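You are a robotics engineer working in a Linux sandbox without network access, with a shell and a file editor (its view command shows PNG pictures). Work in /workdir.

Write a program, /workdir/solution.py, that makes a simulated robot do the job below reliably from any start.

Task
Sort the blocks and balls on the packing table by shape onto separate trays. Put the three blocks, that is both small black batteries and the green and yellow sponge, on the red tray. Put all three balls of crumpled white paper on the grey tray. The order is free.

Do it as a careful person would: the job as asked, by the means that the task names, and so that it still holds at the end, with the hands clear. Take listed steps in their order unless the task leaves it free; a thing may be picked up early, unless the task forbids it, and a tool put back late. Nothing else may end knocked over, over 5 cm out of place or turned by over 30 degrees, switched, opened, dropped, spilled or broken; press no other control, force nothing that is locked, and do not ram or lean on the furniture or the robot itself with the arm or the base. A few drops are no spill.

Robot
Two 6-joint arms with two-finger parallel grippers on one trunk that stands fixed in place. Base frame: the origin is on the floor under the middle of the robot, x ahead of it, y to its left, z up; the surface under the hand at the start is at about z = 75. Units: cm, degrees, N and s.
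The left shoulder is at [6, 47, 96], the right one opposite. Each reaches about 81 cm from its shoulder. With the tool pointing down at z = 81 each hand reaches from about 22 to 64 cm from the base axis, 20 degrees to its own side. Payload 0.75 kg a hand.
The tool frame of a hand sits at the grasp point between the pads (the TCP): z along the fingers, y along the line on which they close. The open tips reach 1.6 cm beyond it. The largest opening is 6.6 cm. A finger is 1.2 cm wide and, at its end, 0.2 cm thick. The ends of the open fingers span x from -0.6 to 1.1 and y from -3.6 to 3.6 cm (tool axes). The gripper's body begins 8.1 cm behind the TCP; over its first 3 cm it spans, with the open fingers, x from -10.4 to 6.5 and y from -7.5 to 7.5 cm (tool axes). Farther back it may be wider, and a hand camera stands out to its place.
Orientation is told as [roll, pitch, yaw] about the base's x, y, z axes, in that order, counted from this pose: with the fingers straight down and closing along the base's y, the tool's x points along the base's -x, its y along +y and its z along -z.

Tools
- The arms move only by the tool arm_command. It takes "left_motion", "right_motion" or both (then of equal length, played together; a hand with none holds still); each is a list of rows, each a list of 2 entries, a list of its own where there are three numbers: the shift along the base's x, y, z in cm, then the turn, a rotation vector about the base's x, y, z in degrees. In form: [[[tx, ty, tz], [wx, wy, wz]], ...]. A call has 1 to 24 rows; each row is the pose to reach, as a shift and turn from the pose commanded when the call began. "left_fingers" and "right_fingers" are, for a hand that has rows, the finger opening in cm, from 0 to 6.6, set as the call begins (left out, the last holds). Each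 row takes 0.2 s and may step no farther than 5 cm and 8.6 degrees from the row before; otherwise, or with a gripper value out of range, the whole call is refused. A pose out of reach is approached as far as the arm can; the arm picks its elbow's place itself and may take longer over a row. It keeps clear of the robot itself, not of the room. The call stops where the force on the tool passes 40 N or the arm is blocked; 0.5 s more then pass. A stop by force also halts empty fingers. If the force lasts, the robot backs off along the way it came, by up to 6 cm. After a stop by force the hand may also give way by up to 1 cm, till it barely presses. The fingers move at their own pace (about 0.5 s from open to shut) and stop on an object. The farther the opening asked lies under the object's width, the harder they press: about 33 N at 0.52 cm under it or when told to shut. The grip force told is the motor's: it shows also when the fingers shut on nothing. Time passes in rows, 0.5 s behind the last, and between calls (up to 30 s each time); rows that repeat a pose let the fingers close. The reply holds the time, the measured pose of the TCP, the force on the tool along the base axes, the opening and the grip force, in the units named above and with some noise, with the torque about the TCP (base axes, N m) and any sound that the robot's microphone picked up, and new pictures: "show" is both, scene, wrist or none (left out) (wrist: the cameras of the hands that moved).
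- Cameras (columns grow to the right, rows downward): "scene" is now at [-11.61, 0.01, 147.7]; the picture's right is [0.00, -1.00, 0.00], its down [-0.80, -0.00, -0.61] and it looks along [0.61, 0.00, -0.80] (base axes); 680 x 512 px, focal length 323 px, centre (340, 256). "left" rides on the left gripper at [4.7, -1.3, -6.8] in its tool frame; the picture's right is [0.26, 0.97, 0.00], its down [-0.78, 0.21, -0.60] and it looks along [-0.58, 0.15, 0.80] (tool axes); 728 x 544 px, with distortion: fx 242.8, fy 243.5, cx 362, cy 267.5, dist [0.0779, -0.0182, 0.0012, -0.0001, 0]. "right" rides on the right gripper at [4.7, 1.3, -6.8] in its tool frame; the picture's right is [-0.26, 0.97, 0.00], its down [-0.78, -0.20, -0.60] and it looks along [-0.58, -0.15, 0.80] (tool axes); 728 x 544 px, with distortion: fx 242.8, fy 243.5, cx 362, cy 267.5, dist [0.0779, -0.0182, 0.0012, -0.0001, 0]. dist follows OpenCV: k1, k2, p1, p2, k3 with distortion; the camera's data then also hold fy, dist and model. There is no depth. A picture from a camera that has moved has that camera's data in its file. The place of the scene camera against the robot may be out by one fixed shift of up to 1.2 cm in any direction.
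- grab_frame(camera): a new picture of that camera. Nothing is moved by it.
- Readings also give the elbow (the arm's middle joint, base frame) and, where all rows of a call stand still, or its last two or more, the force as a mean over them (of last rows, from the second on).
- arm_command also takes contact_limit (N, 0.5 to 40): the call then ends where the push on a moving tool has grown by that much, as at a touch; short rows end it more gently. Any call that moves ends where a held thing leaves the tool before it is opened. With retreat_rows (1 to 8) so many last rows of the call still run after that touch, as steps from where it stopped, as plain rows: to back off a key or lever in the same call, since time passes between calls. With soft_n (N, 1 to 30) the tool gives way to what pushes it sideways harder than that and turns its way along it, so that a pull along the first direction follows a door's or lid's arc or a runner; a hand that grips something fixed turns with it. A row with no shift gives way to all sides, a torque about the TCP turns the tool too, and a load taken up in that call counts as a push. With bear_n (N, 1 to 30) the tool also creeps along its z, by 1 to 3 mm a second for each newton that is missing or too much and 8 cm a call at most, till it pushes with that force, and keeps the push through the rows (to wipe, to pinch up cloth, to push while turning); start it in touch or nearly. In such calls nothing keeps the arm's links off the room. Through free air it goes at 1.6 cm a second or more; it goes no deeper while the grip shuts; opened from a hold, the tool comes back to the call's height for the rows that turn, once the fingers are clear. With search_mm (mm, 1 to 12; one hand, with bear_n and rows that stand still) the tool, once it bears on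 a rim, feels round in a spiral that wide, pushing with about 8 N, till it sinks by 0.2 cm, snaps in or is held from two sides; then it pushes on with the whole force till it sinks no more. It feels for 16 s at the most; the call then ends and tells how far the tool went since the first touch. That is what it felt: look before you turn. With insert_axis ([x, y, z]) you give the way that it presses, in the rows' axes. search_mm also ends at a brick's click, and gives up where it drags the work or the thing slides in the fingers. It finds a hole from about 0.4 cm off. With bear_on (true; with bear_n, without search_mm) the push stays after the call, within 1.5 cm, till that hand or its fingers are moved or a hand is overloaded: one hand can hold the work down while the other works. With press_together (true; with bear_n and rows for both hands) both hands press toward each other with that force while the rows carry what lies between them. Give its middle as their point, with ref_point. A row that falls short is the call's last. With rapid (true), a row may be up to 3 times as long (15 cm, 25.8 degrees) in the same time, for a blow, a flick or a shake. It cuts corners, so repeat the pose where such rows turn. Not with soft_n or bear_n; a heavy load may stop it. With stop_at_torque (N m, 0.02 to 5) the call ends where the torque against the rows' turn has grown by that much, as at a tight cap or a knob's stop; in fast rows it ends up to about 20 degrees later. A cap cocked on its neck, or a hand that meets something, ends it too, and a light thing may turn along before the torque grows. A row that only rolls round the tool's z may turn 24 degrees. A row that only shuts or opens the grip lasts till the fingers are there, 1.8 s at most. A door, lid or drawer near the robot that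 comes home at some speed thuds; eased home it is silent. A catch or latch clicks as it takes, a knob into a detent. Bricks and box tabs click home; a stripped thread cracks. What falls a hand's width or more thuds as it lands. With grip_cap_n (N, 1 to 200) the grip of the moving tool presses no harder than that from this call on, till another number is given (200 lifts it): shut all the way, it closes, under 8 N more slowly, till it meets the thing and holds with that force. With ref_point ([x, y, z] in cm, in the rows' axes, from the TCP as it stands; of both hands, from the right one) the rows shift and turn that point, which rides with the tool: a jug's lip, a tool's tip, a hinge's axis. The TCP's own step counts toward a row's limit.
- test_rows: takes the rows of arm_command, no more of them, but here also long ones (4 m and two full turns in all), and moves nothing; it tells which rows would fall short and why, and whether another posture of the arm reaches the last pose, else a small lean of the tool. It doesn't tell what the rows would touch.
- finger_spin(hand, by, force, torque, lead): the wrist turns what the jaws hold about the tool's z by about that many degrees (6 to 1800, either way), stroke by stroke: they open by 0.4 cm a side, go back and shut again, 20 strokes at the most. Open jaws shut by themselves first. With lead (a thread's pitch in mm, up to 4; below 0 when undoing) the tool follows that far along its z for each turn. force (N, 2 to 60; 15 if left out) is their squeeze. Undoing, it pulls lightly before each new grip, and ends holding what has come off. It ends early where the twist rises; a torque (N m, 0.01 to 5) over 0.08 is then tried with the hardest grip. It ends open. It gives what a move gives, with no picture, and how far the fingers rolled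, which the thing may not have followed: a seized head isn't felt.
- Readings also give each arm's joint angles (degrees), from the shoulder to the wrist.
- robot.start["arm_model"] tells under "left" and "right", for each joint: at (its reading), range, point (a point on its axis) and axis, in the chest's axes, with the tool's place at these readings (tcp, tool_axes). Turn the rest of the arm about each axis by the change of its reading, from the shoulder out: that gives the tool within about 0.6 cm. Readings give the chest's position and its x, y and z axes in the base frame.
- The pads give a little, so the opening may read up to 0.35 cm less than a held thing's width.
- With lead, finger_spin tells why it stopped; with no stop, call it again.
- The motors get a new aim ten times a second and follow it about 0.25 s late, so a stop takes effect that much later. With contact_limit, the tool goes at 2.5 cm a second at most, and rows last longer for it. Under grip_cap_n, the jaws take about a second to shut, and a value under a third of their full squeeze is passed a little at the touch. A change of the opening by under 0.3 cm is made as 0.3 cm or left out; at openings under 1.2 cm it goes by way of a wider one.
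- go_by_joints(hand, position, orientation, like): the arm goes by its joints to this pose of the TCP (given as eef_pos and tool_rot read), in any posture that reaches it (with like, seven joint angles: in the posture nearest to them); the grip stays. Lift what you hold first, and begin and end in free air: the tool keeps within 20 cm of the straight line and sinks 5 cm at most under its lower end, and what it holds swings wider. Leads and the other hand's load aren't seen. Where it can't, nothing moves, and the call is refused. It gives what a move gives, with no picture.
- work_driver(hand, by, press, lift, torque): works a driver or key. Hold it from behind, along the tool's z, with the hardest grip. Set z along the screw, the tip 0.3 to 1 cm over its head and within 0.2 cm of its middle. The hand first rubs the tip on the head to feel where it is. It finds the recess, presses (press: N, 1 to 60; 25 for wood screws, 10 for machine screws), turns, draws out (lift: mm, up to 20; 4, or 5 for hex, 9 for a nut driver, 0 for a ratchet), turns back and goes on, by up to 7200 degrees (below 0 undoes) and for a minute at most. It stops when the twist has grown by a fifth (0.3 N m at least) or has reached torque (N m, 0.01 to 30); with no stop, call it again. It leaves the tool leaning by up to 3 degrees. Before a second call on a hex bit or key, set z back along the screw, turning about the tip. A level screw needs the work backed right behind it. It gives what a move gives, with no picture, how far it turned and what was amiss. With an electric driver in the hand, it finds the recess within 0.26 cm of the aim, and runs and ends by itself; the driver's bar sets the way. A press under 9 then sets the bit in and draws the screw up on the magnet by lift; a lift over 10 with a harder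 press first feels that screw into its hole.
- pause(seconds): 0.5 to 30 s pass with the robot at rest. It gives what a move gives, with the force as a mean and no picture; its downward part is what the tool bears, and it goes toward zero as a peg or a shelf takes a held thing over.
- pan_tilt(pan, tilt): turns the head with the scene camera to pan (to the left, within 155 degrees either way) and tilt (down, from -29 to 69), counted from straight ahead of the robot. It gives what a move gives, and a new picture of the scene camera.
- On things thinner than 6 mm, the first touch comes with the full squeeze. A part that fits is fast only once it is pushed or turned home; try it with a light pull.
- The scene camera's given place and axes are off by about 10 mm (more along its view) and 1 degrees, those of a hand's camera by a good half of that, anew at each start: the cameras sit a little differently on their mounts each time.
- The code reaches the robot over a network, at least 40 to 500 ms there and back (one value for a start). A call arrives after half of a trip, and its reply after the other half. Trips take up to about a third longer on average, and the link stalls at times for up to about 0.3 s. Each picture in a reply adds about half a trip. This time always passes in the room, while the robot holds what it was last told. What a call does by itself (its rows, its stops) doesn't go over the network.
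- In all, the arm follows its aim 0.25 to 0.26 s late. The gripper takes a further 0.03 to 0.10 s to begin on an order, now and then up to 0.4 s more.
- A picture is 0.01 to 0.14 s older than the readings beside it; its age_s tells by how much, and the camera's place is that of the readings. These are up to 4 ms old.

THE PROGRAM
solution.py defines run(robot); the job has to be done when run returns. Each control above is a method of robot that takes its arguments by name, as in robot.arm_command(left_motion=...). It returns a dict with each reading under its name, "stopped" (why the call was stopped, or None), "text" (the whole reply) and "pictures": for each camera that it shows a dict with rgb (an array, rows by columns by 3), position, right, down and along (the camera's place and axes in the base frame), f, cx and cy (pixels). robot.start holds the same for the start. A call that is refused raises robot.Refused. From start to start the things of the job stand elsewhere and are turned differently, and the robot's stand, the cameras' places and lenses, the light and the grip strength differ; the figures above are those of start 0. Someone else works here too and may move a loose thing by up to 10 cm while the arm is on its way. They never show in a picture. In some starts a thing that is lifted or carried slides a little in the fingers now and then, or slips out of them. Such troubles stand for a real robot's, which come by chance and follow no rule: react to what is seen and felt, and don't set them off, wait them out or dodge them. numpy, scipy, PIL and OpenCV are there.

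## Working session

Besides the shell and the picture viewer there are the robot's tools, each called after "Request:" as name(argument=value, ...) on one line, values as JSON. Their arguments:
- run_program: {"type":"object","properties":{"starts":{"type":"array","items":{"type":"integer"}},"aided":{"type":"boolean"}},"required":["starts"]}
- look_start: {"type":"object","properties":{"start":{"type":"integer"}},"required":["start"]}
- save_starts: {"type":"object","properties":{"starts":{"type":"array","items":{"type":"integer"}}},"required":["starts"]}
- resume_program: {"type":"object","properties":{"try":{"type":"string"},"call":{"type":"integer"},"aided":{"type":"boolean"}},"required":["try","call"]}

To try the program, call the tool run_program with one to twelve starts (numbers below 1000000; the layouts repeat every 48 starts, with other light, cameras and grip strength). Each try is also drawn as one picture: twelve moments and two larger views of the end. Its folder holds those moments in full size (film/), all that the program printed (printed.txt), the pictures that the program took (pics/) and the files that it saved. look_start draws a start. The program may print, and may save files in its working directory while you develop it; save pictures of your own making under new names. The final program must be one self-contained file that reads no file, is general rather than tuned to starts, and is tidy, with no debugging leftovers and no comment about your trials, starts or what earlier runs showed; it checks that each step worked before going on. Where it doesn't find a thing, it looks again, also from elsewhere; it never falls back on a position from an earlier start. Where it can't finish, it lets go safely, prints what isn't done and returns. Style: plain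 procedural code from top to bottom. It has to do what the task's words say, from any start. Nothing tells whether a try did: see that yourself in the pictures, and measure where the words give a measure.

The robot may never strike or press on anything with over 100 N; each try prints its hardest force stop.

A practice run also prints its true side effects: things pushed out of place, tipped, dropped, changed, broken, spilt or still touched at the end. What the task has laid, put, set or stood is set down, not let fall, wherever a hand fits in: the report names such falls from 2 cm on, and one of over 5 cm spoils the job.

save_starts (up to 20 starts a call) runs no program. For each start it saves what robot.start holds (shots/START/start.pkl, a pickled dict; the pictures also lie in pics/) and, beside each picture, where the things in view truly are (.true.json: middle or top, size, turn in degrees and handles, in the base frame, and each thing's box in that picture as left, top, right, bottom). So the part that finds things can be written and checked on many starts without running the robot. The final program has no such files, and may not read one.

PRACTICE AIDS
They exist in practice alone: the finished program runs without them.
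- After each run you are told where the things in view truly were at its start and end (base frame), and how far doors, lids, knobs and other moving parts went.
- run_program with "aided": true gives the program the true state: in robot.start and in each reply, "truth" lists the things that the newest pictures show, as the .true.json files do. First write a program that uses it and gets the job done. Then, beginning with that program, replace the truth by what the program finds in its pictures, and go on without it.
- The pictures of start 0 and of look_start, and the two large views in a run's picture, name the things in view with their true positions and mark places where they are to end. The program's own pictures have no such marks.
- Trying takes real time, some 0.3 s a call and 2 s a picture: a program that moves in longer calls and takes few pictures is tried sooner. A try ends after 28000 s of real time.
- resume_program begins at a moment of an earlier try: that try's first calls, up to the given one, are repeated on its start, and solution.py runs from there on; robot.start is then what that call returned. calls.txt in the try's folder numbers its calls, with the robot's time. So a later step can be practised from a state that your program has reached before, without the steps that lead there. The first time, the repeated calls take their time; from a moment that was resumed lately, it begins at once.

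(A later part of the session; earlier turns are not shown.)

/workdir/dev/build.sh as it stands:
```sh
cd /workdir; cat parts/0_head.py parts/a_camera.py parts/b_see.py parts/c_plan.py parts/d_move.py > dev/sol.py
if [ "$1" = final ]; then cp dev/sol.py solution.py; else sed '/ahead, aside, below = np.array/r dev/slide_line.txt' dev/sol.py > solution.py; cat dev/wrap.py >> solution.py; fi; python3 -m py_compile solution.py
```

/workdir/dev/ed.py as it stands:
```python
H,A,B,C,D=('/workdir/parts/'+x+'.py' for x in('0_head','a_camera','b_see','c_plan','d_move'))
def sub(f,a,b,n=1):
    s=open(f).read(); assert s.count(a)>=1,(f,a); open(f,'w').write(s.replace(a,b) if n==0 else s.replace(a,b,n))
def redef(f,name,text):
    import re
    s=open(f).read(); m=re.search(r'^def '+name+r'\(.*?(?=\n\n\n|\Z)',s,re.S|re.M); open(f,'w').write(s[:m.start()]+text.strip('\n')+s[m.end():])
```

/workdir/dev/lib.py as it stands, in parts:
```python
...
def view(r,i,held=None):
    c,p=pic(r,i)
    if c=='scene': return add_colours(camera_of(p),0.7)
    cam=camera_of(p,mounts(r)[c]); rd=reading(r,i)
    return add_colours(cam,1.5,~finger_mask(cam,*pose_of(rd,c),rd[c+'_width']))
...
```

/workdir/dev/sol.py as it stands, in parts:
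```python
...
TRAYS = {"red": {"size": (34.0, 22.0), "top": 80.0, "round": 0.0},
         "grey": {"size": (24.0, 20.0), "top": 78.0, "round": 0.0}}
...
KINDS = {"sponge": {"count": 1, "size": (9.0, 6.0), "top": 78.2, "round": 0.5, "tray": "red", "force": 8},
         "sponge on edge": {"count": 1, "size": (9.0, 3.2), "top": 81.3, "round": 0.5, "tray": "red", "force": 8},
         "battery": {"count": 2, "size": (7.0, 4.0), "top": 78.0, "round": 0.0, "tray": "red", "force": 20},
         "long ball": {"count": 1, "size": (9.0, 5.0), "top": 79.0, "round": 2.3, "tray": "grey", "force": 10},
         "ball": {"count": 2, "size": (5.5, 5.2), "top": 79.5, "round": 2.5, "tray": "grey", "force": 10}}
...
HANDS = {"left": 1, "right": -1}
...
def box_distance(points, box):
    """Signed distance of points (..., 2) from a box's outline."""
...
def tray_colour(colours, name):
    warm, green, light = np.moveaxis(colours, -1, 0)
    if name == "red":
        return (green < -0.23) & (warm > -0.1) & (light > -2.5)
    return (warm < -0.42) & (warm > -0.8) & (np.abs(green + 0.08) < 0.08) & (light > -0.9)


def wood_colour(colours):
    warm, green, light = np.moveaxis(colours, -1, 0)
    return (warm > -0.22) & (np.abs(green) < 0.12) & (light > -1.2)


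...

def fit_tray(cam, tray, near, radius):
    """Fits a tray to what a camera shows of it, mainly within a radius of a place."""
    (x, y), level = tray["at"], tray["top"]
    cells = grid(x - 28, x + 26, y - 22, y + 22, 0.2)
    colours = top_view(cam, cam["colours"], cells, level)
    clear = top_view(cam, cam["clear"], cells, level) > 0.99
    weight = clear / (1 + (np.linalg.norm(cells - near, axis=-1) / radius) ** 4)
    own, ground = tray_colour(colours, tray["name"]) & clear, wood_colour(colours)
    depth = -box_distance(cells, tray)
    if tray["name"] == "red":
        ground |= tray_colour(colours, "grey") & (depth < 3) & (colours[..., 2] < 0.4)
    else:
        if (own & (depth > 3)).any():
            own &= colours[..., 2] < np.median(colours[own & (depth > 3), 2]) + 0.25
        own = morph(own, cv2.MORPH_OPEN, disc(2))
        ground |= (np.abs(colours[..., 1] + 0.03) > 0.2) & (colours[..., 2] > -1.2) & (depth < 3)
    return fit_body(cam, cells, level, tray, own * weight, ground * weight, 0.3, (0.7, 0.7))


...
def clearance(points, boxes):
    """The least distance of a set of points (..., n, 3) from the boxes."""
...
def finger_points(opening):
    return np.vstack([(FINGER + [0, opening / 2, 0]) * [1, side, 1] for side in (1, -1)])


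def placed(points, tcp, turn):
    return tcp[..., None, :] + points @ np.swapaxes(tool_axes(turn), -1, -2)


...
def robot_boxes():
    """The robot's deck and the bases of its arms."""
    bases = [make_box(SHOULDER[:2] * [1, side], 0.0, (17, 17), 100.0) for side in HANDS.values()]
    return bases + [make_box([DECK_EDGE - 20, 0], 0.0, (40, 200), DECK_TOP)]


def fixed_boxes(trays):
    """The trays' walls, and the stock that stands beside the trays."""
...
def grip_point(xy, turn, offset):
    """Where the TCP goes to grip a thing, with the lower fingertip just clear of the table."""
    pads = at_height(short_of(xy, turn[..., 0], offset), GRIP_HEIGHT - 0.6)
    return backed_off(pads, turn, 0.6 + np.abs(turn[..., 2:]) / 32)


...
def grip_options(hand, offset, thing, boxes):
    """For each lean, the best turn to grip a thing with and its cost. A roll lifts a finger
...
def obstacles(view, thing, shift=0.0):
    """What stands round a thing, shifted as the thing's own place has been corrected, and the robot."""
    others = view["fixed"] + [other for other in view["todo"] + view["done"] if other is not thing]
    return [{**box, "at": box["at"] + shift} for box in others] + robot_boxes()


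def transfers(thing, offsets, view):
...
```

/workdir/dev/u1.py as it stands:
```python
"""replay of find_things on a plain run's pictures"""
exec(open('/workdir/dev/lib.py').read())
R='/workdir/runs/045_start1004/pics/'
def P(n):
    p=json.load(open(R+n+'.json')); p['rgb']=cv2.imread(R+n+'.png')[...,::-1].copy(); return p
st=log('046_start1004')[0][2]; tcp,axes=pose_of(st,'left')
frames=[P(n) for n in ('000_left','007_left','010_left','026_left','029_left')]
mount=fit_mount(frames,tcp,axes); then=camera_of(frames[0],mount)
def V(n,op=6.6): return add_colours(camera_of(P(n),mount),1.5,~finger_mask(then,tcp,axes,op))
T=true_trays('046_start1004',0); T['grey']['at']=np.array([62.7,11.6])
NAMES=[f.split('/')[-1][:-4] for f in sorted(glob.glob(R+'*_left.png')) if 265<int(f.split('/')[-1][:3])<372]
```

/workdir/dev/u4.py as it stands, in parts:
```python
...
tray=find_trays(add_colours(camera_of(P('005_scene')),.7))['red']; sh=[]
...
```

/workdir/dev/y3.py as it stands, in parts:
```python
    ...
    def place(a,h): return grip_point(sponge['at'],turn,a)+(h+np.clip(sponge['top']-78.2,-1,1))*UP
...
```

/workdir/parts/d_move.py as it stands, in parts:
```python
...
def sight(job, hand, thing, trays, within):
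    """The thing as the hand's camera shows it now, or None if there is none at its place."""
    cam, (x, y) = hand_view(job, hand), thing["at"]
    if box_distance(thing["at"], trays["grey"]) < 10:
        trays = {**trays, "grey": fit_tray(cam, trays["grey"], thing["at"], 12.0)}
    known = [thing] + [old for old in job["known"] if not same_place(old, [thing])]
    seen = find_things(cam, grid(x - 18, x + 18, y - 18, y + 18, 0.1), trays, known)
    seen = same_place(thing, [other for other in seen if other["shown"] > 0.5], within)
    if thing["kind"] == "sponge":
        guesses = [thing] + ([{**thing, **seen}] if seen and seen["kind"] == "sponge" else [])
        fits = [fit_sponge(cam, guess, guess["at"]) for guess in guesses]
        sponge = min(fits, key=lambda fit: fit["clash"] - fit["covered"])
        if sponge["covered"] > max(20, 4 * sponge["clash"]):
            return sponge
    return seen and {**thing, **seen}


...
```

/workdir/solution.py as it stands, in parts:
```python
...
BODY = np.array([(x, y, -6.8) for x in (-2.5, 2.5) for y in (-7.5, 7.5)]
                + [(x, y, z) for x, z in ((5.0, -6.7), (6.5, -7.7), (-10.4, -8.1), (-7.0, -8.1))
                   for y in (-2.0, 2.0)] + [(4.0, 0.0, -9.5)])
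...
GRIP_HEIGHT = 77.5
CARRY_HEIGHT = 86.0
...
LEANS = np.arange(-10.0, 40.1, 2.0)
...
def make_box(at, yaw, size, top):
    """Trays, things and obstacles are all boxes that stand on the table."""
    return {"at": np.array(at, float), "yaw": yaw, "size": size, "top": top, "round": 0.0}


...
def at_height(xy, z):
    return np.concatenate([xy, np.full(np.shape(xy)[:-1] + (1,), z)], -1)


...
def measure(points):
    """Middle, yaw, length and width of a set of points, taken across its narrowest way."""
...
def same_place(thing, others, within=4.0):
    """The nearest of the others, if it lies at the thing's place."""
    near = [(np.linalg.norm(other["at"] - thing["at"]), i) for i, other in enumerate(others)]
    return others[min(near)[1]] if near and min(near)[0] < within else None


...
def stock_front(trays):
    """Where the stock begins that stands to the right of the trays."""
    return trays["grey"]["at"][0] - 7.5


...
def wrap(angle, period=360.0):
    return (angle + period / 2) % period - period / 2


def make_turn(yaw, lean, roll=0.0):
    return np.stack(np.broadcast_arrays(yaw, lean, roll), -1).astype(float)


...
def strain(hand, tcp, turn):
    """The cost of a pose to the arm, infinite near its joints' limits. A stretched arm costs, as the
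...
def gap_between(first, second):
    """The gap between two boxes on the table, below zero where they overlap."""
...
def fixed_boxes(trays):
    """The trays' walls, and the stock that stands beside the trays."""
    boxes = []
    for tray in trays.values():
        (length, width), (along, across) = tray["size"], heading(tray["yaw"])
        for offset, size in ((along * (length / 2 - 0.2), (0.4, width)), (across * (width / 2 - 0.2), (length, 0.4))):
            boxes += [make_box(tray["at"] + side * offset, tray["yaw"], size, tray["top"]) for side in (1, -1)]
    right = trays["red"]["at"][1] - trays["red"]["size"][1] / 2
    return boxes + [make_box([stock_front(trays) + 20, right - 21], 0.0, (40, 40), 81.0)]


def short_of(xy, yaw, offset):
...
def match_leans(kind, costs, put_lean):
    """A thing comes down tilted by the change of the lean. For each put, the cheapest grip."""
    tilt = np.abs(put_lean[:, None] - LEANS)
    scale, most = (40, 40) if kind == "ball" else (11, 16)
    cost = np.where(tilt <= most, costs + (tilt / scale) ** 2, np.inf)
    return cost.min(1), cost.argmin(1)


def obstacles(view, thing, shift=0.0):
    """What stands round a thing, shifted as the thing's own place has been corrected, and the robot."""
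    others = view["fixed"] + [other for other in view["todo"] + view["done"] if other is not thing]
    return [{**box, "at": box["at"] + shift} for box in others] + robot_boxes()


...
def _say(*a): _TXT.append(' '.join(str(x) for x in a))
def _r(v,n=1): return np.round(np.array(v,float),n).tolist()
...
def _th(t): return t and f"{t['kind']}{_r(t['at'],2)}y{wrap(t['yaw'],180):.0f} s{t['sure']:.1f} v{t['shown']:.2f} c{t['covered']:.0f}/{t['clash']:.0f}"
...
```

View /tmp/a.png

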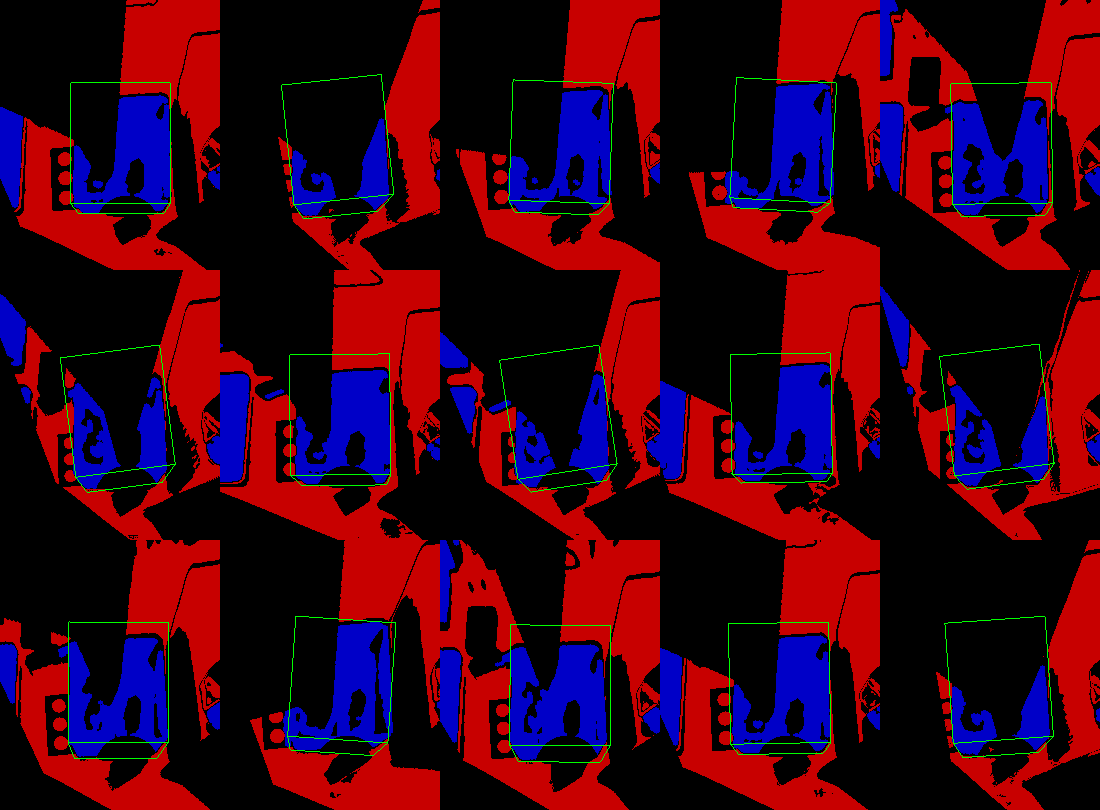

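```bash
cd /workdir && python3 - <<'E'
exec(open('dev/ed.py').read())
sub(B,'''def fit_tray(cam, tray, near, radius):
    """Fits a tray to what a camera shows of it, mainly within a radius of a place."""
''','''def fit_tray(cam, tray, near, radius, spare=0.0):
    """Fits a tray to what a camera shows of it, mainly within a radius of a place. Where
    a thing lies at that place, its colour is not taken for the tray's within the distance to spare."""
''')
sub(B,'''    weight = clear / (1 + (np.linalg.norm(cells - near, axis=-1) / radius) ** 4)
    own, ground = tray_colour(colours, tray["name"]) & clear, wood_colour(colours)
''','''    distance = np.linalg.norm(cells - near, axis=-1)
    weight = clear / (1 + (distance / radius) ** 4)
    own, ground = tray_colour(colours, tray["name"]) & clear & (distance >= spare), wood_colour(colours)
''')
sub(D,'''    if box_distance(thing["at"], trays["grey"]) < 10:
        trays = {**trays, "grey": fit_tray(cam, trays["grey"], thing["at"], 12.0)}
''','''    if 0 < box_distance(thing["at"], trays["grey"]) < 10:
        trays = {**trays, "grey": fit_tray(cam, trays["grey"], thing["at"], 20.0, spare=6.5)}
''')
E
python3 dev/u4.py | cut -c1-150 | grep -v scene; for f in dev/x[1-7].py dev/y[0-3].py; do echo "--- $f"; head -12 $f | cut -c1-170; done
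```

```text
[array([-4.87,  3.73]), array([-3.94,  3.09])]
    268_left ('battery', array([45.61,  8.98]), -58, 0.84, np.float64(3.7))
    271_left ('battery', array([46.08,  9.5 ]), -56, 0.76, np.float64(2.6))
    279_left ('battery', array([45.96,  9.21]), 122, 0.74, np.float64(3.9))
    286_left ('battery', array([46.12,  9.1 ]), -62, 0.81, np.float64(3.7))
    289_left ('battery', array([45.6 ,  9.27]), -56, 0.8, np.float64(2.3))
    291_left ('battery', array([45.96,  9.37]), -53, 0.69, np.float64(2.1))
    300_left ('battery', array([45.4 ,  8.98]), 121, 0.78, np.float64(3.9))
    303_left ('battery', array([45.78,  9.21]), 126, 0.79, np.float64(2.4))
    311_left ('battery', array([45.61,  8.83]), -59, 0.86, np.float64(4.1))
    314_left ('battery', array([45.91,  9.25]), -53, 0.82, np.float64(2.6))
    322_left ('battery', array([45.81,  9.57]), 128, 0.62, np.float64(2.5))
    327_left ('battery', array([46.21,  9.59]), 122, 0.67, np.float64(3.3))
    332_left None
    338_left ('battery', array([45.61,  9.09]), 122, 0.82, np.float64(4.2))
    340_left ('battery', array([46.13,  9.38]), -55, 0.74, np.float64(4.0))
    348_left ('battery', array([45.98,  9.13]), -59, 0.75, np.float64(3.1))
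--- dev/x1.py

def _tilt(job,hand,tag):
    r=job['robot'].grab_frame(camera=hand); t=[t for t in r.get('truth',[]) if t['name']=='sponge']
    tcp,ax=pose_of(job['reply'],hand)
    if t:
        c=np.array(t[0]['corners']); _say('X',tag,'w',job['reply'][hand+'_width'],job['reply'][hand+'_grasp_force'],'tool',_r((np.array(t[0]['centre'])-tcp)@ax,2),'centre
def take(job, way, path):
    hand, (tcp, entry) = way["hand"], path[0]
    slant = -tool_axes(entry)[:, 2]
    settle(job, hand, tcp + slant * (position(job, hand)[2] - 0.3 - tcp[2]) / slant[2], entry, 0.25, 4)
    sink(job, hand, tcp, entry, slant); _tilt(job,hand,'down')
    for pose in path[1:]:
--- dev/x2.py

_plan=plan
def plan(view):
    s=[t for t in view['todo'] if t['kind']=='sponge']
    return _plan({**view,'todo':s,'fixed':view['fixed']+[t for t in view['todo'] if t['kind']!='sponge']}) if s else None
ROUNDS=2
--- dev/x3.py

_rng=np.random.default_rng(int(_LOG and 0 or 0))
def plan(view):
    s=[t for t in view['todo'] if t['kind']=='sponge']
    if not s: return None
    thing=s[0]; thing['tried']=[]; boxes=obstacles(view,thing); rng=np.random.default_rng(int(1000*abs(thing['at']).sum()))
    for _ in range(200):
        hand=rng.choice(list(HANDS)); offset=-END_GRIP if rng.random()<0.02 else END_GRIP
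        costs,turns=grip_options(hand,offset,thing,boxes); i=rng.integers(5,23) if offset>0 else rng.integers(3,7)
        if costs[i]>2.5+(LEANS[i]/22)**2: continue
        xy,turn,cost=put_options(hand,offset,'sponge',grid(30,43,-24,25,2.).reshape(-1,2),np.arange(-180,180,15),boxes,3.5)
        ok=np.nonzero(cost<3)[0]
--- dev/x4.py

def _sp(job):
    job['robot'].grab_frame(camera=_H[0]); t=[t for t in _LOG[-1][2].get('truth',[]) if t['name']=='sponge']
    return t and (t[0]['centre'],t[0]['top_z'])
_H=['right']
def sort_things(job):
    for hand in HANDS: park(job, hand)
    job["reply"] = job["robot"].pan_tilt(pan=0, tilt=54)
    view=survey(job); thing=[t for t in view['todo'] if t['kind']=='sponge'][0]
    hand='right'
    for opening,depth,force in CASES:
        costs,turns=grip_options(hand,0,thing,obstacles(view,thing)); i=costs.argmin()
--- dev/x5.py

def sort_things(job):
    park(job,'right'); o=[]
    for x in (5.5,5.5,5.5,5.8,5.8,6.2,6.2,4,4,0,0,5.5,5.8,6.2):
        for rows in (1,3):
            set_fingers(job,'right',x); a=job['reply']['right_width']
            set_fingers(job,'right',6.6,rows); b=job['reply']['right_width']
            set_fingers(job,'right',6.6,2); o.append(f"{x}/{rows}:{a}>{b}>{job['reply']['right_width']}")
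    print(*o)
    for x in (5.5,5.5,5.5,4,4):
        set_fingers(job,'right',0,6,grip_cap_n=20); set_fingers(job,'right',x); move(job,'right',np.array([40,-20,95.]),make_turn(60,10),fingers=OPEN); b=job['reply']['ri
        set_fingers(job,'right',6.6,2); c=job['reply']['right_width']; set_fingers(job,'right',5.8); set_fingers(job,'right',6.6); print(x,b,c,job['reply']['right_width']
--- dev/x6.py

def plan(view):
    s=[t for t in view['todo'] if t['kind']=='sponge']
    if not s: return None
    thing=s[0]; thing['tried']=[]; boxes=obstacles(view,thing); rng=np.random.default_rng(int(1000*abs(thing['at']).sum()))
    for n in range(400):
        hand=rng.choice(list(HANDS)); offset=-END_GRIP if rng.random()<0.15 else END_GRIP
        costs,turns=grip_options(hand,offset,thing,boxes); i=rng.integers(5,21) if offset>0 else rng.integers(3,7)
        if costs[i]>(2.5 if n<200 else 8)+(LEANS[i]/22)**2: continue
        if n<150 and abs(wrap(turns[i][0]-bearing(hand,thing['at']),180))<45: continue
        xy,turn,cost=put_options(hand,offset,'sponge',grid(30,43,-30,31,2.).reshape(-1,2),np.arange(-180,180,15),boxes,3.5)
        tw=np.abs(wrap(turn[:,0]-bearing(hand,xy)))
--- dev/x7.py

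# exercise the rare paths: un-flip, search, blocked put, refusal while holding
_n={'carry':0}; _carry=carry; _st=sort_things
def carry(job,hand,xy,turn,via_x):
    _n['carry']+=1
    if _n['carry']==3: command(job,hand,[[[20,0,0],[0,0,0]]])
    return _carry(job,hand,xy,turn,via_x)
def sort_things(job):
    for hand in HANDS:
        park(job,hand); j=list(job['reply'][hand+'_joint angles']); _say('J',j)
        j[4]=179.; j[5]=-j[5]; j[6]=wrap(j[6]+180)
        try: job['reply']=job['robot'].go_by_joints(hand=hand,position=[33,52*HANDS[hand],103],orientation=[0,0,0],like=j); _say('J',job['reply'][hand+'_joint angles'])
--- dev/y0.py

def resume_job(robot,hand,mount):
    rep=robot.pause(seconds=0.5); p=robot.grab_frame(camera=hand); robot.start={**rep,'pictures':p['pictures']}
    job={"robot":robot,"reply":rep,"grips":dict.fromkeys(HANDS,False),"scene_shift":np.zeros(2),"mount":{hand:np.array(mount)},"known":[],"blocked":[],"frames":{hand:[p['
    t=[t for t in p['truth'] if t['name']=='sponge'][0]
    return job,{**KINDS['sponge'],'kind':'sponge','at':np.array(t['centre'][:2])+[.3,-.3],'yaw':measure(np.array(t['corners'])[:,:2])[1],'top':79.0}
def rel(job,hand,sponge,tag):
    sponge=fit_sponge(hand_view(job,hand),sponge,position(job,hand)[:2]); y=turn_of(job,hand)[0]; tw=wrap(sponge['yaw']-y,180)
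    a=np.array(heading(y+tw))@(sponge['at']-position(job,hand)[:2])
    t=[t for t in _LOG[-1][2]['truth'] if t['name']=='sponge']
    print(tag,_r(a,2),'tw',round(tw,1),'dz',round(sponge['top']-position(job,hand)[2],2),'w',job['reply'][hand+'_width'],t and (t[0]['centre'],round(measure(np.array(t[0]
--- dev/y1.py

def resume_job(robot,hand,mount):
    rep=robot.pause(seconds=0.5); p=robot.grab_frame(camera=hand); robot.start={**rep,'pictures':p['pictures']}
    job={"robot":robot,"reply":rep,"grips":dict.fromkeys(HANDS,False),"scene_shift":np.zeros(2),"mount":{hand:np.array(mount)},"known":[],"blocked":[],"frames":{hand:[p['
    t=[t for t in p['truth'] if t['name']=='sponge'][0]
    return job,{**KINDS['sponge'],'kind':'sponge','at':np.array(t['centre'][:2])+[.3,-.3],'yaw':measure(np.array(t['corners'])[:,:2])[1],'top':79.0}
def rel(job,hand,sponge,tag):
    sponge=fit_sponge(hand_view(job,hand),sponge,position(job,hand)[:2]); y=turn_of(job,hand)[0]; tw=wrap(sponge['yaw']-y,180)
    a=np.array(heading(y+tw))@(sponge['at']-position(job,hand)[:2])
    t=[t for t in _LOG[-1][2]['truth'] if t['name']=='sponge']
    print(tag,_r(a,2),'tw',round(tw,1),'dz',round(sponge['top']-position(job,hand)[2],2),'w',job['reply'][hand+'_width'],t and (t[0]['centre'],round(measure(np.array(t[0]
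def _run(robot):
--- dev/y2.py
def tru(job,hand,tag):
    p=job['robot'].grab_frame(camera='scene'); t=[t for t in p['truth'] if t['name']=='sponge']
    print(tag,_r(position(job,hand),1),'w',job['reply'][hand+'_width'],t and (t[0]['centre'],t[0]['top_z'],[c[2] for c in t[0]['corners']]))
def _run(robot):
    hand='right'; job,s=resume_job(robot,hand,[0.44,0.16,0.17,0.01,-0.03,-0.44])
    s=rel(job,hand,s,'a'); t=turn_of(job,hand); d=at_height(heading(t[0])[0],0.)
    for k in range(3):
        command(job,hand,[[[0,0,0.4],[0,0,0]]]); s=rel(job,hand,s,'up')
    for k in range(6):
        command(job,hand,[[(0.3*d-0.45*UP).tolist(),[0,0,0]]]); s=rel(job,hand,s,'go'); print(job['reply'][hand+'_wrist_force'],job['reply'][hand+'_eef_pos'])
    set_fingers(job,hand,0.0,6,grip_cap_n=8); tru(job,hand,'grip')
    rise(job,hand,86,1.5); tru(job,hand,'up')
--- dev/y3.py

# ramp experiments
_plan=plan
def plan(view):
    view['todo']=[t for t in view['todo'] if t['kind']=='sponge']
    if not view['todo'] or view['todo'][0]['tried']: return None
    thing=view['todo'][0]; boxes=obstacles(view,thing); best=None
    for hand in HANDS:
        costs,turns=grip_options(hand,END_GRIP,thing,boxes); i=costs.argmin()
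        if best is None or costs[i]<best['cost']: best={"thing":thing,"hand":hand,"offset":END_GRIP,"cost":costs[i],"floor":0.0,"via":None,"grip":turns[i],"put":(thing['a
    return best
def align_scene(job,tray): return True
```

```bash
cd /workdir && cat > dev/u9.py <<'E'
exec(open('/workdir/dev/lib.py').read())
for rx,ry in((55,-5),(65,-10),(65,0)):
  T={'red':dict(name='red',at=np.array([rx,ry*1.]),yaw=0.,**TRAYS['red']),'grey':dict(name='grey',at=np.array([rx-2,ry+21.5]),yaw=0.,**TRAYS['grey'])}
  boxes=fixed_boxes(T)+robot_boxes()
  for n,t in T.items():
    for yaw in(90,70,45):
      o=[]
      for gap in(0.,.5,1,1.5,2.5):
        ext=3.5*abs(np.cos(np.radians(yaw)))+2*abs(np.sin(np.radians(yaw)))
        th={**KINDS['battery'],'kind':'battery','at':t['at']-[t['size'][0]/2+gap+ext,0],'yaw':yaw,'tried':[],'edge':20}
        c,tu,h=min(((c.min(),tu[c.argmin()],h) for h in HANDS for c,tu in [grip_options(h,0,th,boxes)]),key=lambda x:x[0])
        room=clearance(placed(finger_points(5.5),grip_point(th['at'],tu,0),tu),boxes)
        o.append(f"{gap}: {h[0]} {c:.0f} {tu.astype(int).tolist()} room {room:.1f}".ljust(36))
      print(rx,n.ljust(4),yaw,*o)
E
python3 dev/u9.py
```

```text
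55 red  90 0.0: r 1 [90, 0, 0] room 0.6         0.5: r 9 [90, 0, -10] room 0.1       1: r 14 [90, -6, -20] room 0.0       1.5: r 5 [90, -6, -20] room 0.5      2.5: r 1 [90, -2, -10] room 0.8     
55 red  70 0.0: r 10 [70, 16, -20] room 0.2     0.5: r 4 [70, 12, -20] room 0.7      1: r 2 [70, 16, -10] room 0.6        1.5: r 1 [70, 6, -10] room 1.0       2.5: r 0 [70, 0, 0] room 1.1        
55 red  45 0.0: r 1 [45, 12, -10] room 0.9      0.5: r 1 [45, 16, 0] room 0.9        1: r 0 [45, 6, 0] room 1.0           1.5: r 0 [45, 0, 0] room 1.2         2.5: r 0 [45, 0, 0] room 2.0        
55 grey 90 0.0: l 1 [270, 0, 0] room 0.6        0.5: l 9 [270, 0, 10] room 0.1       1: l 12 [270, 0, 20] room 0.1        1.5: l 4 [270, 0, 20] room 0.6       2.5: l 1 [270, 0, 0] room 0.7       
55 grey 70 0.0: l 10 [70, 0, -20] room 0.2      0.5: l 4 [70, 10, -10] room 0.4      1: l 2 [250, -10, 10] room 0.7       1.5: l 1 [250, -2, 10] room 1.1      2.5: l 0 [250, 0, 0] room 1.4       
55 grey 45 0.0: l 1 [45, 12, 0] room 0.7        0.5: l 0 [45, 2, 0] room 1.1         1: l 0 [225, 0, 0] room 1.1          1.5: l 0 [225, 0, 0] room 1.5        2.5: l 0 [225, 0, 0] room 2.5       
65 red  90 0.0: r 1 [90, 0, 0] room 0.6         0.5: r 9 [90, 0, -10] room 0.1       1: r 14 [90, -6, -20] room 0.0       1.5: r 5 [90, -6, -20] room 0.5      2.5: r 1 [90, -2, -10] room 0.8     
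65 red  70 0.0: r 10 [70, 16, -20] room 0.2     0.5: r 4 [70, 12, -20] room 0.7      1: r 2 [70, 16, -10] room 0.6        1.5: r 1 [70, 6, -10] room 1.0       2.5: r 0 [70, 0, 0] room 1.1        
65 red  45 0.0: r 1 [45, 12, -10] room 0.9      0.5: r 1 [45, 16, 0] room 0.9        1: r 0 [45, 6, 0] room 1.0           1.5: r 0 [45, 0, 0] room 1.2         2.5: r 0 [45, 0, 0] room 2.0        
65 grey 90 0.0: l 1 [270, 2, 0] room 0.6        0.5: l 9 [270, 0, 10] room 0.1       1: l 12 [270, 0, 20] room 0.1        1.5: l 4 [270, 0, 20] room 0.6       2.5: l 1 [270, 0, 0] room 0.7       
65 grey 70 0.0: l 10 [70, 0, -20] room 0.2      0.5: l 4 [70, 10, -10] room 0.4      1: l 2 [70, 6, -10] room 0.8         1.5: l 1 [250, -2, 10] room 1.1      2.5: l 0 [250, 0, 0] room 1.4       
65 grey 45 0.0: l 1 [45, 12, 0] room 0.7        0.5: l 0 [45, 2, 0] room 1.1         1: l 0 [45, 0, 0] room 1.4           1.5: l 0 [45, 0, 0] room 1.9         2.5: l 0 [45, 0, 0] room 2.8        
65 red  90 0.0: l 2 [270, 22, 0] room 0.6       0.5: l 10 [270, 12, 10] room 0.1     1: l 15 [90, -6, -20] room 0.0       1.5: l 6 [90, -6, -20] room 0.5      2.5: l 2 [270, 8, 10] room 0.8      
65 red  70 0.0: r 10 [70, 16, -20] room 0.2     0.5: r 4 [70, 12, -20] room 0.7      1: r 2 [70, 16, -10] room 0.6        1.5: r 1 [70, 10, -10] room 1.0      2.5: r 0 [70, 12, 0] room 1.3       
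65 red  45 0.0: r 1 [45, 16, -10] room 1.0      0.5: r 1 [45, 16, 0] room 0.9        1: r 0 [45, 12, 0] room 1.2          1.5: r 0 [45, 12, 0] room 1.7        2.5: r 0 [45, 10, 0] room 2.6       
65 grey 90 0.0: l 1 [270, 0, 0] room 0.6        0.5: l 9 [270, 0, 10] room 0.1       1: l 12 [270, 0, 20] room 0.1        1.5: l 4 [270, 0, 20] room 0.6       2.5: l 1 [270, 0, 0] room 0.7       
65 grey 70 0.0: l 10 [70, 0, -20] room 0.2      0.5: l 4 [70, 10, -10] room 0.4      1: l 2 [70, 6, -10] room 0.8         1.5: l 1 [70, 6, 0] room 0.8         2.5: l 0 [250, 0, 0] room 1.4       
65 grey 45 0.0: l 1 [45, 12, 0] room 0.7        0.5: l 0 [45, 2, 0] room 1.1         1: l 0 [45, 0, 0] room 1.4           1.5: l 0 [45, 0, 0] room 1.9         2.5: l 0 [45, 0, 0] room 2.8        
```

```bash
cd /workdir && python3 - <<'E'
exec(open('dev/ed.py').read())
sub(C,'''    """What stands round a thing, shifted as the thing's own place has been corrected, and the robot."""
    others = view["fixed"] + [other for other in view["todo"] + view["done"] if other is not thing]
''','''    """What stands round a thing, shifted as the thing's own place has been corrected, and the robot.
    A tray that the thing is not in counts as solid, lest its wall be gripped along with the thing."""
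    others = view["fixed"] + [other for other in view["todo"] + view["done"] if other is not thing]
    others += [tray for tray in view["trays"].values() if box_distance(thing["at"], tray) > 0]
''')
E
sed -i "s/boxes=fixed_boxes(T)+robot_boxes()/boxes=fixed_boxes(T)+robot_boxes()+list(T.values())/; s/for gap in(0.,.5,1,1.5,2.5)/for gap in(-.5,0.,.5,1,1.5)/" dev/u9.py; python3 dev/u9.py | head -6
python3 - <<'E'
import json,glob
f=sorted(glob.glob('/workdir/shots/*/pics/*scene.true.json')+glob.glob('/workdir/shots/*/*scene.true.json'))[0]
T=json.load(open(f))
for t in (T if isinstance(T,list) else T.get('things',T)):
    print(t['name'],t.get('centre'),t.get('size'),t.get('yaw'))
E
```

```text
55 red  90 -0.5: r 52 [90, -4, -20] room -1.4   0.0: r 37 [90, -2, -20] room -0.9    0.5: r 25 [90, -6, -20] room -0.5    1: r 14 [90, -6, -20] room 0.0       1.5: r 5 [90, -6, -20] room 0.5     
55 red  70 -0.5: r 21 [70, 16, -20] room -0.3   0.0: r 10 [70, 16, -20] room 0.2     0.5: r 4 [70, 12, -20] room 0.7      1: r 2 [70, 16, -10] room 0.6        1.5: r 1 [70, 6, -10] room 1.0      
55 red  45 -0.5: r 2 [45, 22, -10] room 0.7     0.0: r 1 [45, 12, -10] room 0.9      0.5: r 1 [45, 16, 0] room 0.9        1: r 0 [45, 6, 0] room 1.0           1.5: r 0 [45, 0, 0] room 1.2        
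55 grey 90 -0.5: l 24 [270, 0, 20] room -0.4    0.0: l 24 [270, 0, 20] room -0.4     0.5: l 23 [270, 0, 20] room -0.4     1: l 12 [270, 0, 20] room 0.1        1.5: l 4 [270, 0, 20] room 0.6      
55 grey 70 -0.5: l 21 [70, 38, -20] room -0.1   0.0: l 10 [70, 0, -20] room 0.2      0.5: l 4 [70, 10, -10] room 0.4      1: l 2 [250, -10, 10] room 0.7       1.5: l 1 [250, -2, 10] room 1.1     
55 grey 45 -0.5: l 2 [45, 12, -10] room 0.7     0.0: l 1 [45, 12, 0] room 0.7        0.5: l 0 [45, 2, 0] room 1.1         1: l 0 [225, 0, 0] room 1.1          1.5: l 0 [225, 0, 0] room 1.5       
printer battery [31.6, -13.5, 76.5] [4.0, 7.0, 3.0] -71.0
red tray None [21.0, 33.0] -90.0
printer battery [42.1, 16.1, 76.5] [4.0, 7.0, 3.0] -49.0
sponge [33.1, -26.0, 76.6] None None
crumpled wrapper [46.6, 39.0, 77.0] [9.0, 5.0, 4.0] -11.0
grey tray None [19.0, 23.0] -90.0
paper ball [29.2, 6.0, 77.2] [5.5, 5.0, 4.5] -81.0
paper ball [30.6, 37.8, 77.2] [5.5, 5.0, 4.5] 124.0
green pass sticker [55.0, 35.1, 75.1] [3.6, 3.6, 0.0] -90.0
parcel scale tare button [53.8, 49.0, 76.9] None None
green pass sticker [60.0, 35.5, 75.1] [3.6, 3.6, 0.0] -80.0
sticker sheet [60.0, 35.5, 75.0] [7.0, 16.0, 0.0] -86.0
green pass sticker [65.0, 35.8, 75.1] [3.6, 3.6, 0.0] -70.0
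grey tray [63.0, 21.5, 76.5] [20.0, 24.0, 3.0] -90.0
mailer box left flap [65.7, -15.4, 80.8] None None
red tray [65.0, 0.0, 77.5] [22.0, 34.0, 5.0] -90.0
```

```bash
cd /workdir && cat > dev/x8.py <<'E'

# harness: put a battery at a nasty spot, then let the program fetch it
_plan=plan; _S={'n':0,'job':None,'nasty':False}; _transfer=transfer
def _truth():
    T=next(d['truth'] for n,k,d in _LOG[::-1] if 'scene' in d['pictures'] and 'truth' in d); o=[]
    for t in T:
        if t['name'] in('red tray','grey tray') and 'top' in t: o.append({'name':t['name'],'at':np.array(t['top'][:2]),'yaw':t['yaw']+90,**TRAYS[t['name'][:-5]]})
        k={'printer battery':'battery','sponge':'sponge','paper ball':'ball','crumpled wrapper':'long ball'}.get(t['name'])
        if k: o.append({'name':k,'at':np.array(t['centre'][:2]),'yaw':measure(np.array(t['corners'])[:,:2])[1] if k=='sponge' else t['yaw']+90*(k=='battery'),**KINDS[k]})
    return o
def plan(view):
    T=_truth(); red=next(t for t in T if t['name']=='red tray')
    if _S['nasty']:
        bat=min((t for t in T if t['name']=='battery'),key=lambda t:np.linalg.norm(t['at']-_S['at']))
        if np.linalg.norm(bat['at']-_S['at'])<11 and (_S['first'] or np.linalg.norm(bat['at']-_S['at'])<4):
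            gap,name=min((float(gap_between(bat,t)),t['name']) for t in T if t is not bat)
            th=same_place(bat,view['todo'],4.5)
            if _S['first']: print(f"case {_S['n']} #{len(_LOG)-1} {name} gap {gap:.1f} yaw {wrap(bat['yaw'],180):.0f} at {_r(bat['at'])}:",th and th['kind'],end=' ')
            _S['first']=False; _S['at']=bat['at']
            w=th and _plan({**view,'todo':[th],'fixed':view['fixed']+[t for t in view['todo'] if t is not th]})
            print('x' if w else 'NOPLAN',end='')
            if w: return w
        print(); _S['nasty']=False
    if _S['n']>=5: return None
    rng=np.random.default_rng(int(1000*abs(view['trays']['red']['at']).sum())+_S['n']); _S['n']+=1
    bats=[t for t in view['todo']+view['done'] if t['kind']=='battery']; bats.sort(key=lambda t:(len(t['tried']),-t['at'][0]))
    thing=bats[0]; me=min(T,key=lambda t:np.linalg.norm(t['at']-thing['at'])); others=[t for t in T if t is not me]
    boxes=obstacles(view,thing); solid=others+fixed_boxes(view['trays'])[8:]+robot_boxes()
    grips={h:grip_options(h,0,thing,boxes) for h in HANDS}
    for n in range(40000):
        if n%8000==0: target=rng.choice(['grey tray','grey tray','grey tray','red tray','red tray','sponge','ball','long ball'])
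        xy=rng.uniform([26,-40],[54,40]); yaw=rng.uniform(-180,180); b={**KINDS['battery'],'at':xy,'yaw':yaw}
        if min(np.linalg.norm(xy-t['at'])-np.hypot(*t['size'])/2 for t in others if t['name']==target)>5: continue
        gaps=[float(gap_between(b,t)) for t in solid]; i=int(np.argmin(gaps))
        if not(0.8<gaps[i]<1.5) or solid[i].get('name')!=target: continue
        if 'tray' in target and abs(wrap(yaw-90,180))>35 and rng.random()<0.8: continue
        for hand in rng.permutation(list(HANDS)):
            leans=LEANS[LEANS>=0]; c=strain(hand,at_height(xy,CARRY_HEIGHT),make_turn(yaw,leans))+match_leans('battery',grips[hand][0],leans)[0]+(leans/22)**2
            turn=make_turn(yaw,leans[c.argmin()]); tcp=at_height(xy,GRIP_HEIGHT)
            if c.min()>14 or clearance(placed(finger_points(5.3),tcp,turn),solid)<0.25 or clearance(placed(BODY,tcp,turn),solid)<1: continue
            _S.update(nasty=True,first=True,at=xy)
            w={"thing":thing,"hand":str(hand),"offset":0,"cost":c.min(),"floor":0.0,"via":(hand,0),"grip":grips[hand][1][match_leans('battery',grips[hand][0],turn[1:2])[1][0]],"put":(xy,turn),"harness":True}
            _say('PLAN',f"{_th(thing)} {hand} NASTY {target} grip {_r(w['grip'],0)} put {_r(xy)} {_r(turn,0)}"); return w
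def transfer(job,view,way):
    put=way['put']
    if way.get('harness'):
        real=globals()['realign_scene']; globals()['realign_scene']=lambda *a:None
    _transfer(job,view,way)
    if way.get('harness'):
        globals()['realign_scene']=real; job['known']=[t for t in job['known'] if t is not way['thing']]
        if way['thing']['tried']: _S['nasty']=False; _S['n']-=0.5 if False else 0
E
python3 - <<'E'
exec(open('/workdir/dev/ed.py').read())
sub(C,'''    """The trays' walls, and the stock that stands beside the trays."""''','''    """The trays' walls, the stock that stands to the right of the trays, and the scale to their left."""''')
sub(C,'''    right = trays["red"]["at"][1] - trays["red"]["size"][1] / 2
    return boxes + [make_box([stock_front(trays) + 20, right - 21], 0.0, (40, 40), 81.0)]
''','''    right = trays["red"]["at"][1] - trays["red"]["size"][1] / 2
    return boxes + [make_box([stock_front(trays) + 20, right - 21], 0.0, (40, 40), 81.0),
                    make_box(trays["grey"]["at"] + [8.5, 40], 0.0, (40, 40), 77.0)]
''')
E
sh dev/build.sh; cat dev/x8.py >> solution.py; python3 -m py_compile solution.py
```

```text
(no output)
```

Request:
run_program(starts=[1004,402,417,431], aided=true)

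```text
start 1004: the program ran to its end; ended at 475 s after 295 calls; force stops 0; side effects: none; picture: runs/047_start1004/film.png
truly, at the start (base frame, cm): printer battery middle [26.8, -17.8, 76.5], turned 47.0 degrees; red tray top [66.3, -12.7, 75.3], turned 91.0 degrees; printer battery middle [43.2, 0.1, 76.5], turned -149.0 degrees; sponge middle [39.6, -38.4, 76.6]; crumpled wrapper middle [28.5, 22.1, 77.0], turned 98.0 degrees; grey tray top [63.0, 11.5, 75.4], turned -90.0 degrees; paper ball middle [41.6, -9.0, 77.2], turned -40.0 degrees; paper ball middle [34.7, 33.4, 77.2], turned 25.0 degrees; green pass sticker middle [55.0, 25.1, 75.1], turned -90.0 degrees; green pass sticker middle [60.0, 25.5, 75.1], turned -80.0 degrees; sticker sheet middle [60.0, 25.5, 75.0], turned -86.0 degrees; grey tray middle [63.0, 11.5, 76.5], turned -90.0 degrees; green pass sticker middle [65.0, 25.8, 75.1], turned -70.0 degrees; marker pen middle [76.0, 27.0, 75.9], turned -70.0 degrees; mailer box left flap middle [65.7, -25.4, 80.8], turned to 180.1 degrees (shut 0.0, open 180.0); red tray middle [66.3, -12.7, 77.5], turned 91.0 degrees
truly, at the end (base frame, cm): printer battery middle [26.8, -17.8, 76.5], turned 47.0 degrees; red tray top [66.3, -12.7, 75.3], turned 91.0 degrees; printer battery middle [57.0, -15.4, 76.9], turned 112.0 degrees; sponge middle [39.6, -38.4, 76.6]; crumpled wrapper middle [28.5, 22.1, 77.0], turned 98.0 degrees; grey tray top [63.0, 11.5, 75.4], turned -90.0 degrees; paper ball middle [41.6, -9.0, 77.2], turned -40.0 degrees; paper ball middle [34.7, 33.4, 77.2], turned 25.0 degrees; mailer box right flap middle [66.7, -52.4, 82.6], turned to 152.0 degrees (shut 0.0, open 180.0); long wrapped lamp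 middle [66.8, -46.2, 77.4], turned -88.0 degrees; parcel scale middle [64.5, 46.5, 75.9], turned -90.0 degrees; short wrapped lamp middle [64.3, -37.3, 77.4], turned -88.0 degrees; long wrapped lamp middle [66.1, -41.5, 77.4], turned -88.0 degrees; mailer box middle [65.9, -39.2, 78.0], turned -88.0 degrees
truly, parts that move: mailer box left flap turns from 0 (shut) to 180 (open) degrees: 180.1 at the start, 180.1 to 180.1 on the way, 180.1 at the end; mailer box right flap turns from 0 (shut) to 180 (open) degrees: 152 at the start, 152 to 152 on the way, 152 at the end; parcel scale tare button slides from 0 (shut) to 2 (open) mm: -0 at the start, -0 to -0 on the way, -0 at the end
case 1 #49 grey tray gap 1.1 yaw 45 at [47.5, 22.4]: battery x
case 2 #115 red tray gap 1.3 yaw -58 at [46.0, 1.7]: battery x
case 3 #177 grey tray gap 1.2 yaw 15 at [48.4, 24.1]: battery xx
case 4 #246 sponge gap 1.2 yaw -7 at [31.4, -36.8]: battery x
Not done: the red tray lacks 2 of its 3 things; the grey tray lacks 3 of its 3 things

start 402: the program ran to its end; ended at 465 s after 309 calls; force stops 0; side effects: none; picture: runs/047_start402/film.png
truly, at the start (base frame, cm): printer battery middle [24.4, -15.7, 76.5], turned -76.0 degrees; red tray top [55.0, -5.0, 75.3], turned -90.0 degrees; printer battery middle [21.4, 17.0, 76.5], turned 100.0 degrees; sponge middle [30.5, -26.7, 76.6]; crumpled wrapper middle [24.0, 30.7, 77.0], turned 13.0 degrees; grey tray top [53.0, 16.5, 75.4], turned -90.0 degrees; paper ball middle [22.5, 4.0, 77.2], turned 109.0 degrees; paper ball middle [26.4, 39.8, 77.2], turned -1.0 degrees; mailer box right flap middle [56.7, -47.4, 82.6], turned to 152.0 degrees (shut 0.0, open 180.0); green pass sticker middle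 [45.0, 30.1, 75.1], turned -90.0 degrees; long wrapped lamp middle [56.8, -41.1, 77.4], turned -88.0 degrees; long wrapped lamp middle [56.1, -36.5, 77.4], turned -88.0 degrees; green pass sticker middle [50.0, 30.5, 75.1], turned -80.0 degrees; sticker sheet middle [50.0, 30.5, 75.0], turned -86.0 degrees; short wrapped lamp middle [54.3, -32.3, 77.4], turned -88.0 degrees; grey tray middle [53.0, 16.5, 76.5], turned -90.0 degrees
truly, at the end (base frame, cm): printer battery middle [45.0, -7.3, 76.9], turned -46.0 degrees; red tray top [54.8, -4.8, 75.3], turned -90.0 degrees; printer battery middle [21.4, 17.0, 76.5], turned 100.0 degrees; sponge middle [30.5, -26.7, 76.6]; crumpled wrapper middle [24.0, 30.7, 77.0], turned 13.0 degrees; grey tray top [53.0, 16.5, 75.4], turned -90.0 degrees; paper ball middle [22.5, 4.0, 77.2], turned 109.0 degrees; paper ball middle [26.4, 39.8, 77.2], turned -1.0 degrees; mailer box right flap middle [56.7, -47.4, 82.6], turned to 152.0 degrees (shut 0.0, open 180.0); long wrapped lamp middle [56.8, -41.1, 77.4], turned -88.0 degrees; parcel scale middle [54.5, 51.5, 75.9], turned -90.0 degrees; long wrapped lamp middle [56.1, -36.5, 77.4], turned -88.0 degrees; blue bin middle [60.0, -68.2, 81.5], turned -96.0 degrees; short wrapped lamp middle [54.3, -32.3, 77.4], turned -88.0 degrees; mailer box middle [56.0, -34.2, 78.0], turned -88.0 degrees; green pass sticker middle [45.0, 30.1, 75.1], turned -90.0 degrees
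truly, parts that move: mailer box right flap turns from 0 (shut) to 180 (open) degrees: 152 at the start, 152 to 152 on the way, 152 at the end; parcel scale tare button slides from 0 (shut) to 2 (open) mm: -0 at the start, -0 to -0 on the way, -0 at the end; mailer box left flap turns from 0 (shut) to 180 (open) degrees: 180.1 at the start, 180.1 to 180.1 on the way, 180.1 at the end
case 1 #45 sponge gap 2.3 yaw 36 at [28.4, -18.8]: battery x
case 2 #95 grey tray gap 2.7 yaw 52 at [34.6, 18.7]: battery x
case 3 #157 sponge gap 1.7 yaw -21 at [28.2, -18.4]: battery x
case 4 #217 grey tray gap 1.6 yaw 79 at [36.8, 15.0]: battery x
case 5 #277 red tray gap 1.7 yaw -69 at [33.0, -11.9]: battery x
Not done: the red tray lacks 2 of its 3 things; the grey tray lacks 3 of its 3 things

start 417: the program ran to its end; ended at 452 s after 316 calls; force stops 0; side effects: none; picture: runs/047_start417/film.png
truly, at the start (base frame, cm): printer battery middle [24.8, -17.2, 76.5], turned -83.0 degrees; red tray top [55.0, -10.0, 75.3], turned -90.0 degrees; printer battery middle [21.8, 6.3, 76.5], turned -155.0 degrees; sponge middle [26.9, -39.4, 76.6]; crumpled wrapper middle [33.0, 13.6, 77.0], turned 134.0 degrees; grey tray top [53.0, 11.5, 75.4], turned -90.0 degrees; paper ball middle [33.8, -6.5, 77.2], turned -77.0 degrees; paper ball middle [27.3, 34.0, 77.2], turned 170.0 degrees; mailer box left flap middle [55.7, -25.4, 80.8], turned to 180.1 degrees (shut 0.0, open 180.0); red tray middle [55.0, -10.0, 77.5], turned -90.0 degrees; green pass sticker middle [45.0, 25.1, 75.1], turned -90.0 degrees; long wrapped lamp middle [55.6, -32.3, 77.4], turned -89.0 degrees; grey tray middle [53.0, 11.5, 76.5], turned -90.0 degrees; short wrapped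 lamp middle [54.3, -37.3, 77.4], turned -88.0 degrees; green pass sticker middle [50.0, 25.5, 75.1], turned -80.0 degrees; sticker sheet middle [50.0, 25.5, 75.0], turned -86.0 degrees
truly, at the end (base frame, cm): printer battery middle [24.8, -17.2, 76.5], turned -83.0 degrees; red tray top [55.4, -10.0, 75.3], turned -91.0 degrees; printer battery middle [45.8, -9.3, 76.9], turned -48.0 degrees; sponge middle [26.9, -39.4, 76.6]; crumpled wrapper middle [33.0, 13.6, 77.0], turned 134.0 degrees; grey tray top [53.0, 11.5, 75.4], turned -90.0 degrees; paper ball middle [33.8, -6.5, 77.2], turned -77.0 degrees; paper ball middle [27.3, 34.0, 77.2], turned 170.0 degrees; parcel scale tare button middle [43.8, 39.0, 76.9], slid to -0.0 (shut 0.0, open 0.2); mailer box right flap middle [56.7, -52.4, 82.6], turned to 152.0 degrees (shut 0.0, open 180.0); parcel scale middle [54.5, 46.5, 75.9], turned -90.0 degrees; long wrapped lamp middle [56.8, -46.2, 77.4], turned -88.0 degrees; long wrapped lamp middle [56.1, -41.5, 77.4], turned -88.0 degrees; short wrapped lamp middle [54.3, -37.3, 77.4], turned -88.0 degrees; mailer box middle [55.9, -39.2, 78.0], turned -88.0 degrees; long wrapped lamp middle [55.6, -32.3, 77.4], turned -89.0 degrees
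truly, parts that move: mailer box left flap turns from 0 (shut) to 180 (open) degrees: 180.1 at the start, 180.1 to 180.1 on the way, 180.1 at the end; parcel scale tare button slides from 0 (shut) to 2 (open) mm: -0 at the start, -0 to -0 on the way, -0 at the end; mailer box right flap turns from 0 (shut) to 180 (open) degrees: 152 at the start, 152 to 152 on the way, 152 at the end
case 1 #44 sponge gap 1.1 yaw -18 at [35.6, -35.5]: battery x
case 2 #105 sponge gap 1.0 yaw 67 at [33.6, -31.8]: battery x
case 3 #164 long ball gap 1.1 yaw 26 at [32.8, 5.1]: battery x
case 4 #226 grey tray gap 1.5 yaw 10 at [35.7, 5.4]: battery x
case 5 #288 sponge gap 1.7 yaw 70 at [36.3, -35.8]: battery x
Not done: the red tray lacks 2 of its 3 things; the grey tray lacks 3 of its 3 things

start 431: the program ran to its end; ended at 132 s after 90 calls; force stops 0; side effects: none; picture: runs/047_start431/film.png
truly, at the start (base frame, cm): printer battery middle [30.7, -22.9, 76.5], turned -70.0 degrees; red tray top [65.0, -10.0, 75.3], turned -90.0 degrees; printer battery middle [29.5, 7.9, 76.5], turned 7.0 degrees; sponge middle [45.3, -29.7, 76.6]; crumpled wrapper middle [38.5, 17.2, 77.0], turned 171.0 degrees; grey tray top [63.0, 11.5, 75.4], turned -90.0 degrees; paper ball middle [43.0, 7.1, 77.2], turned -148.0 degrees; paper ball middle [35.2, 28.2, 77.2], turned -145.0 degrees; green pass sticker middle [55.0, 25.1, 75.1], turned -90.0 degrees; grey tray middle [63.0, 11.5, 76.5], turned -90.0 degrees; green pass sticker middle [60.0, 25.5, 75.1], turned -80.0 degrees; sticker sheet middle [60.0, 25.5, 75.0], turned -86.0 degrees; green pass sticker middle [65.0, 25.8, 75.1], turned -70.0 degrees
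truly, at the end (base frame, cm): printer battery middle [53.8, -14.4, 76.9], turned -44.0 degrees; red tray top [65.0, -10.0, 75.3], turned -90.0 degrees; printer battery middle [29.5, 7.9, 76.5], turned 7.0 degrees; sponge middle [45.3, -29.7, 76.6]; crumpled wrapper middle [38.5, 17.2, 77.0], turned 171.0 degrees; grey tray top [63.0, 11.5, 75.4], turned -90.0 degrees; paper ball middle [43.0, 7.1, 77.2], turned -148.0 degrees; paper ball middle [35.2, 28.2, 77.2], turned -145.0 degrees; mailer box right flap middle [66.7, -52.4, 82.6], turned to 152.0 degrees (shut 0.0, open 180.0); long wrapped lamp middle [66.8, -46.2, 77.4], turned -88.0 degrees; short wrapped lamp middle [64.3, -37.3, 77.4], turned -88.0 degrees; parcel scale middle [64.5, 46.5, 75.9], turned -90.0 degrees; long wrapped lamp middle [66.1, -41.5, 77.4], turned -88.0 degrees; mailer box middle [65.9, -39.2, 78.0], turned -88.0 degrees
truly, parts that move: mailer box right flap turns from 0 (shut) to 180 (open) degrees: 152 at the start, 152 to 152 on the way, 152 at the end; mailer box left flap turns from 0 (shut) to 180 (open) degrees: 180.1 at the start, 180.1 to 180.1 on the way, 180.1 at the end
case 2 #58 red tray gap 1.4 yaw 27 at [42.6, -17.0]: battery x
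Not done: the red tray lacks 2 of its 3 things; the grey tray lacks 3 of its 3 things
```

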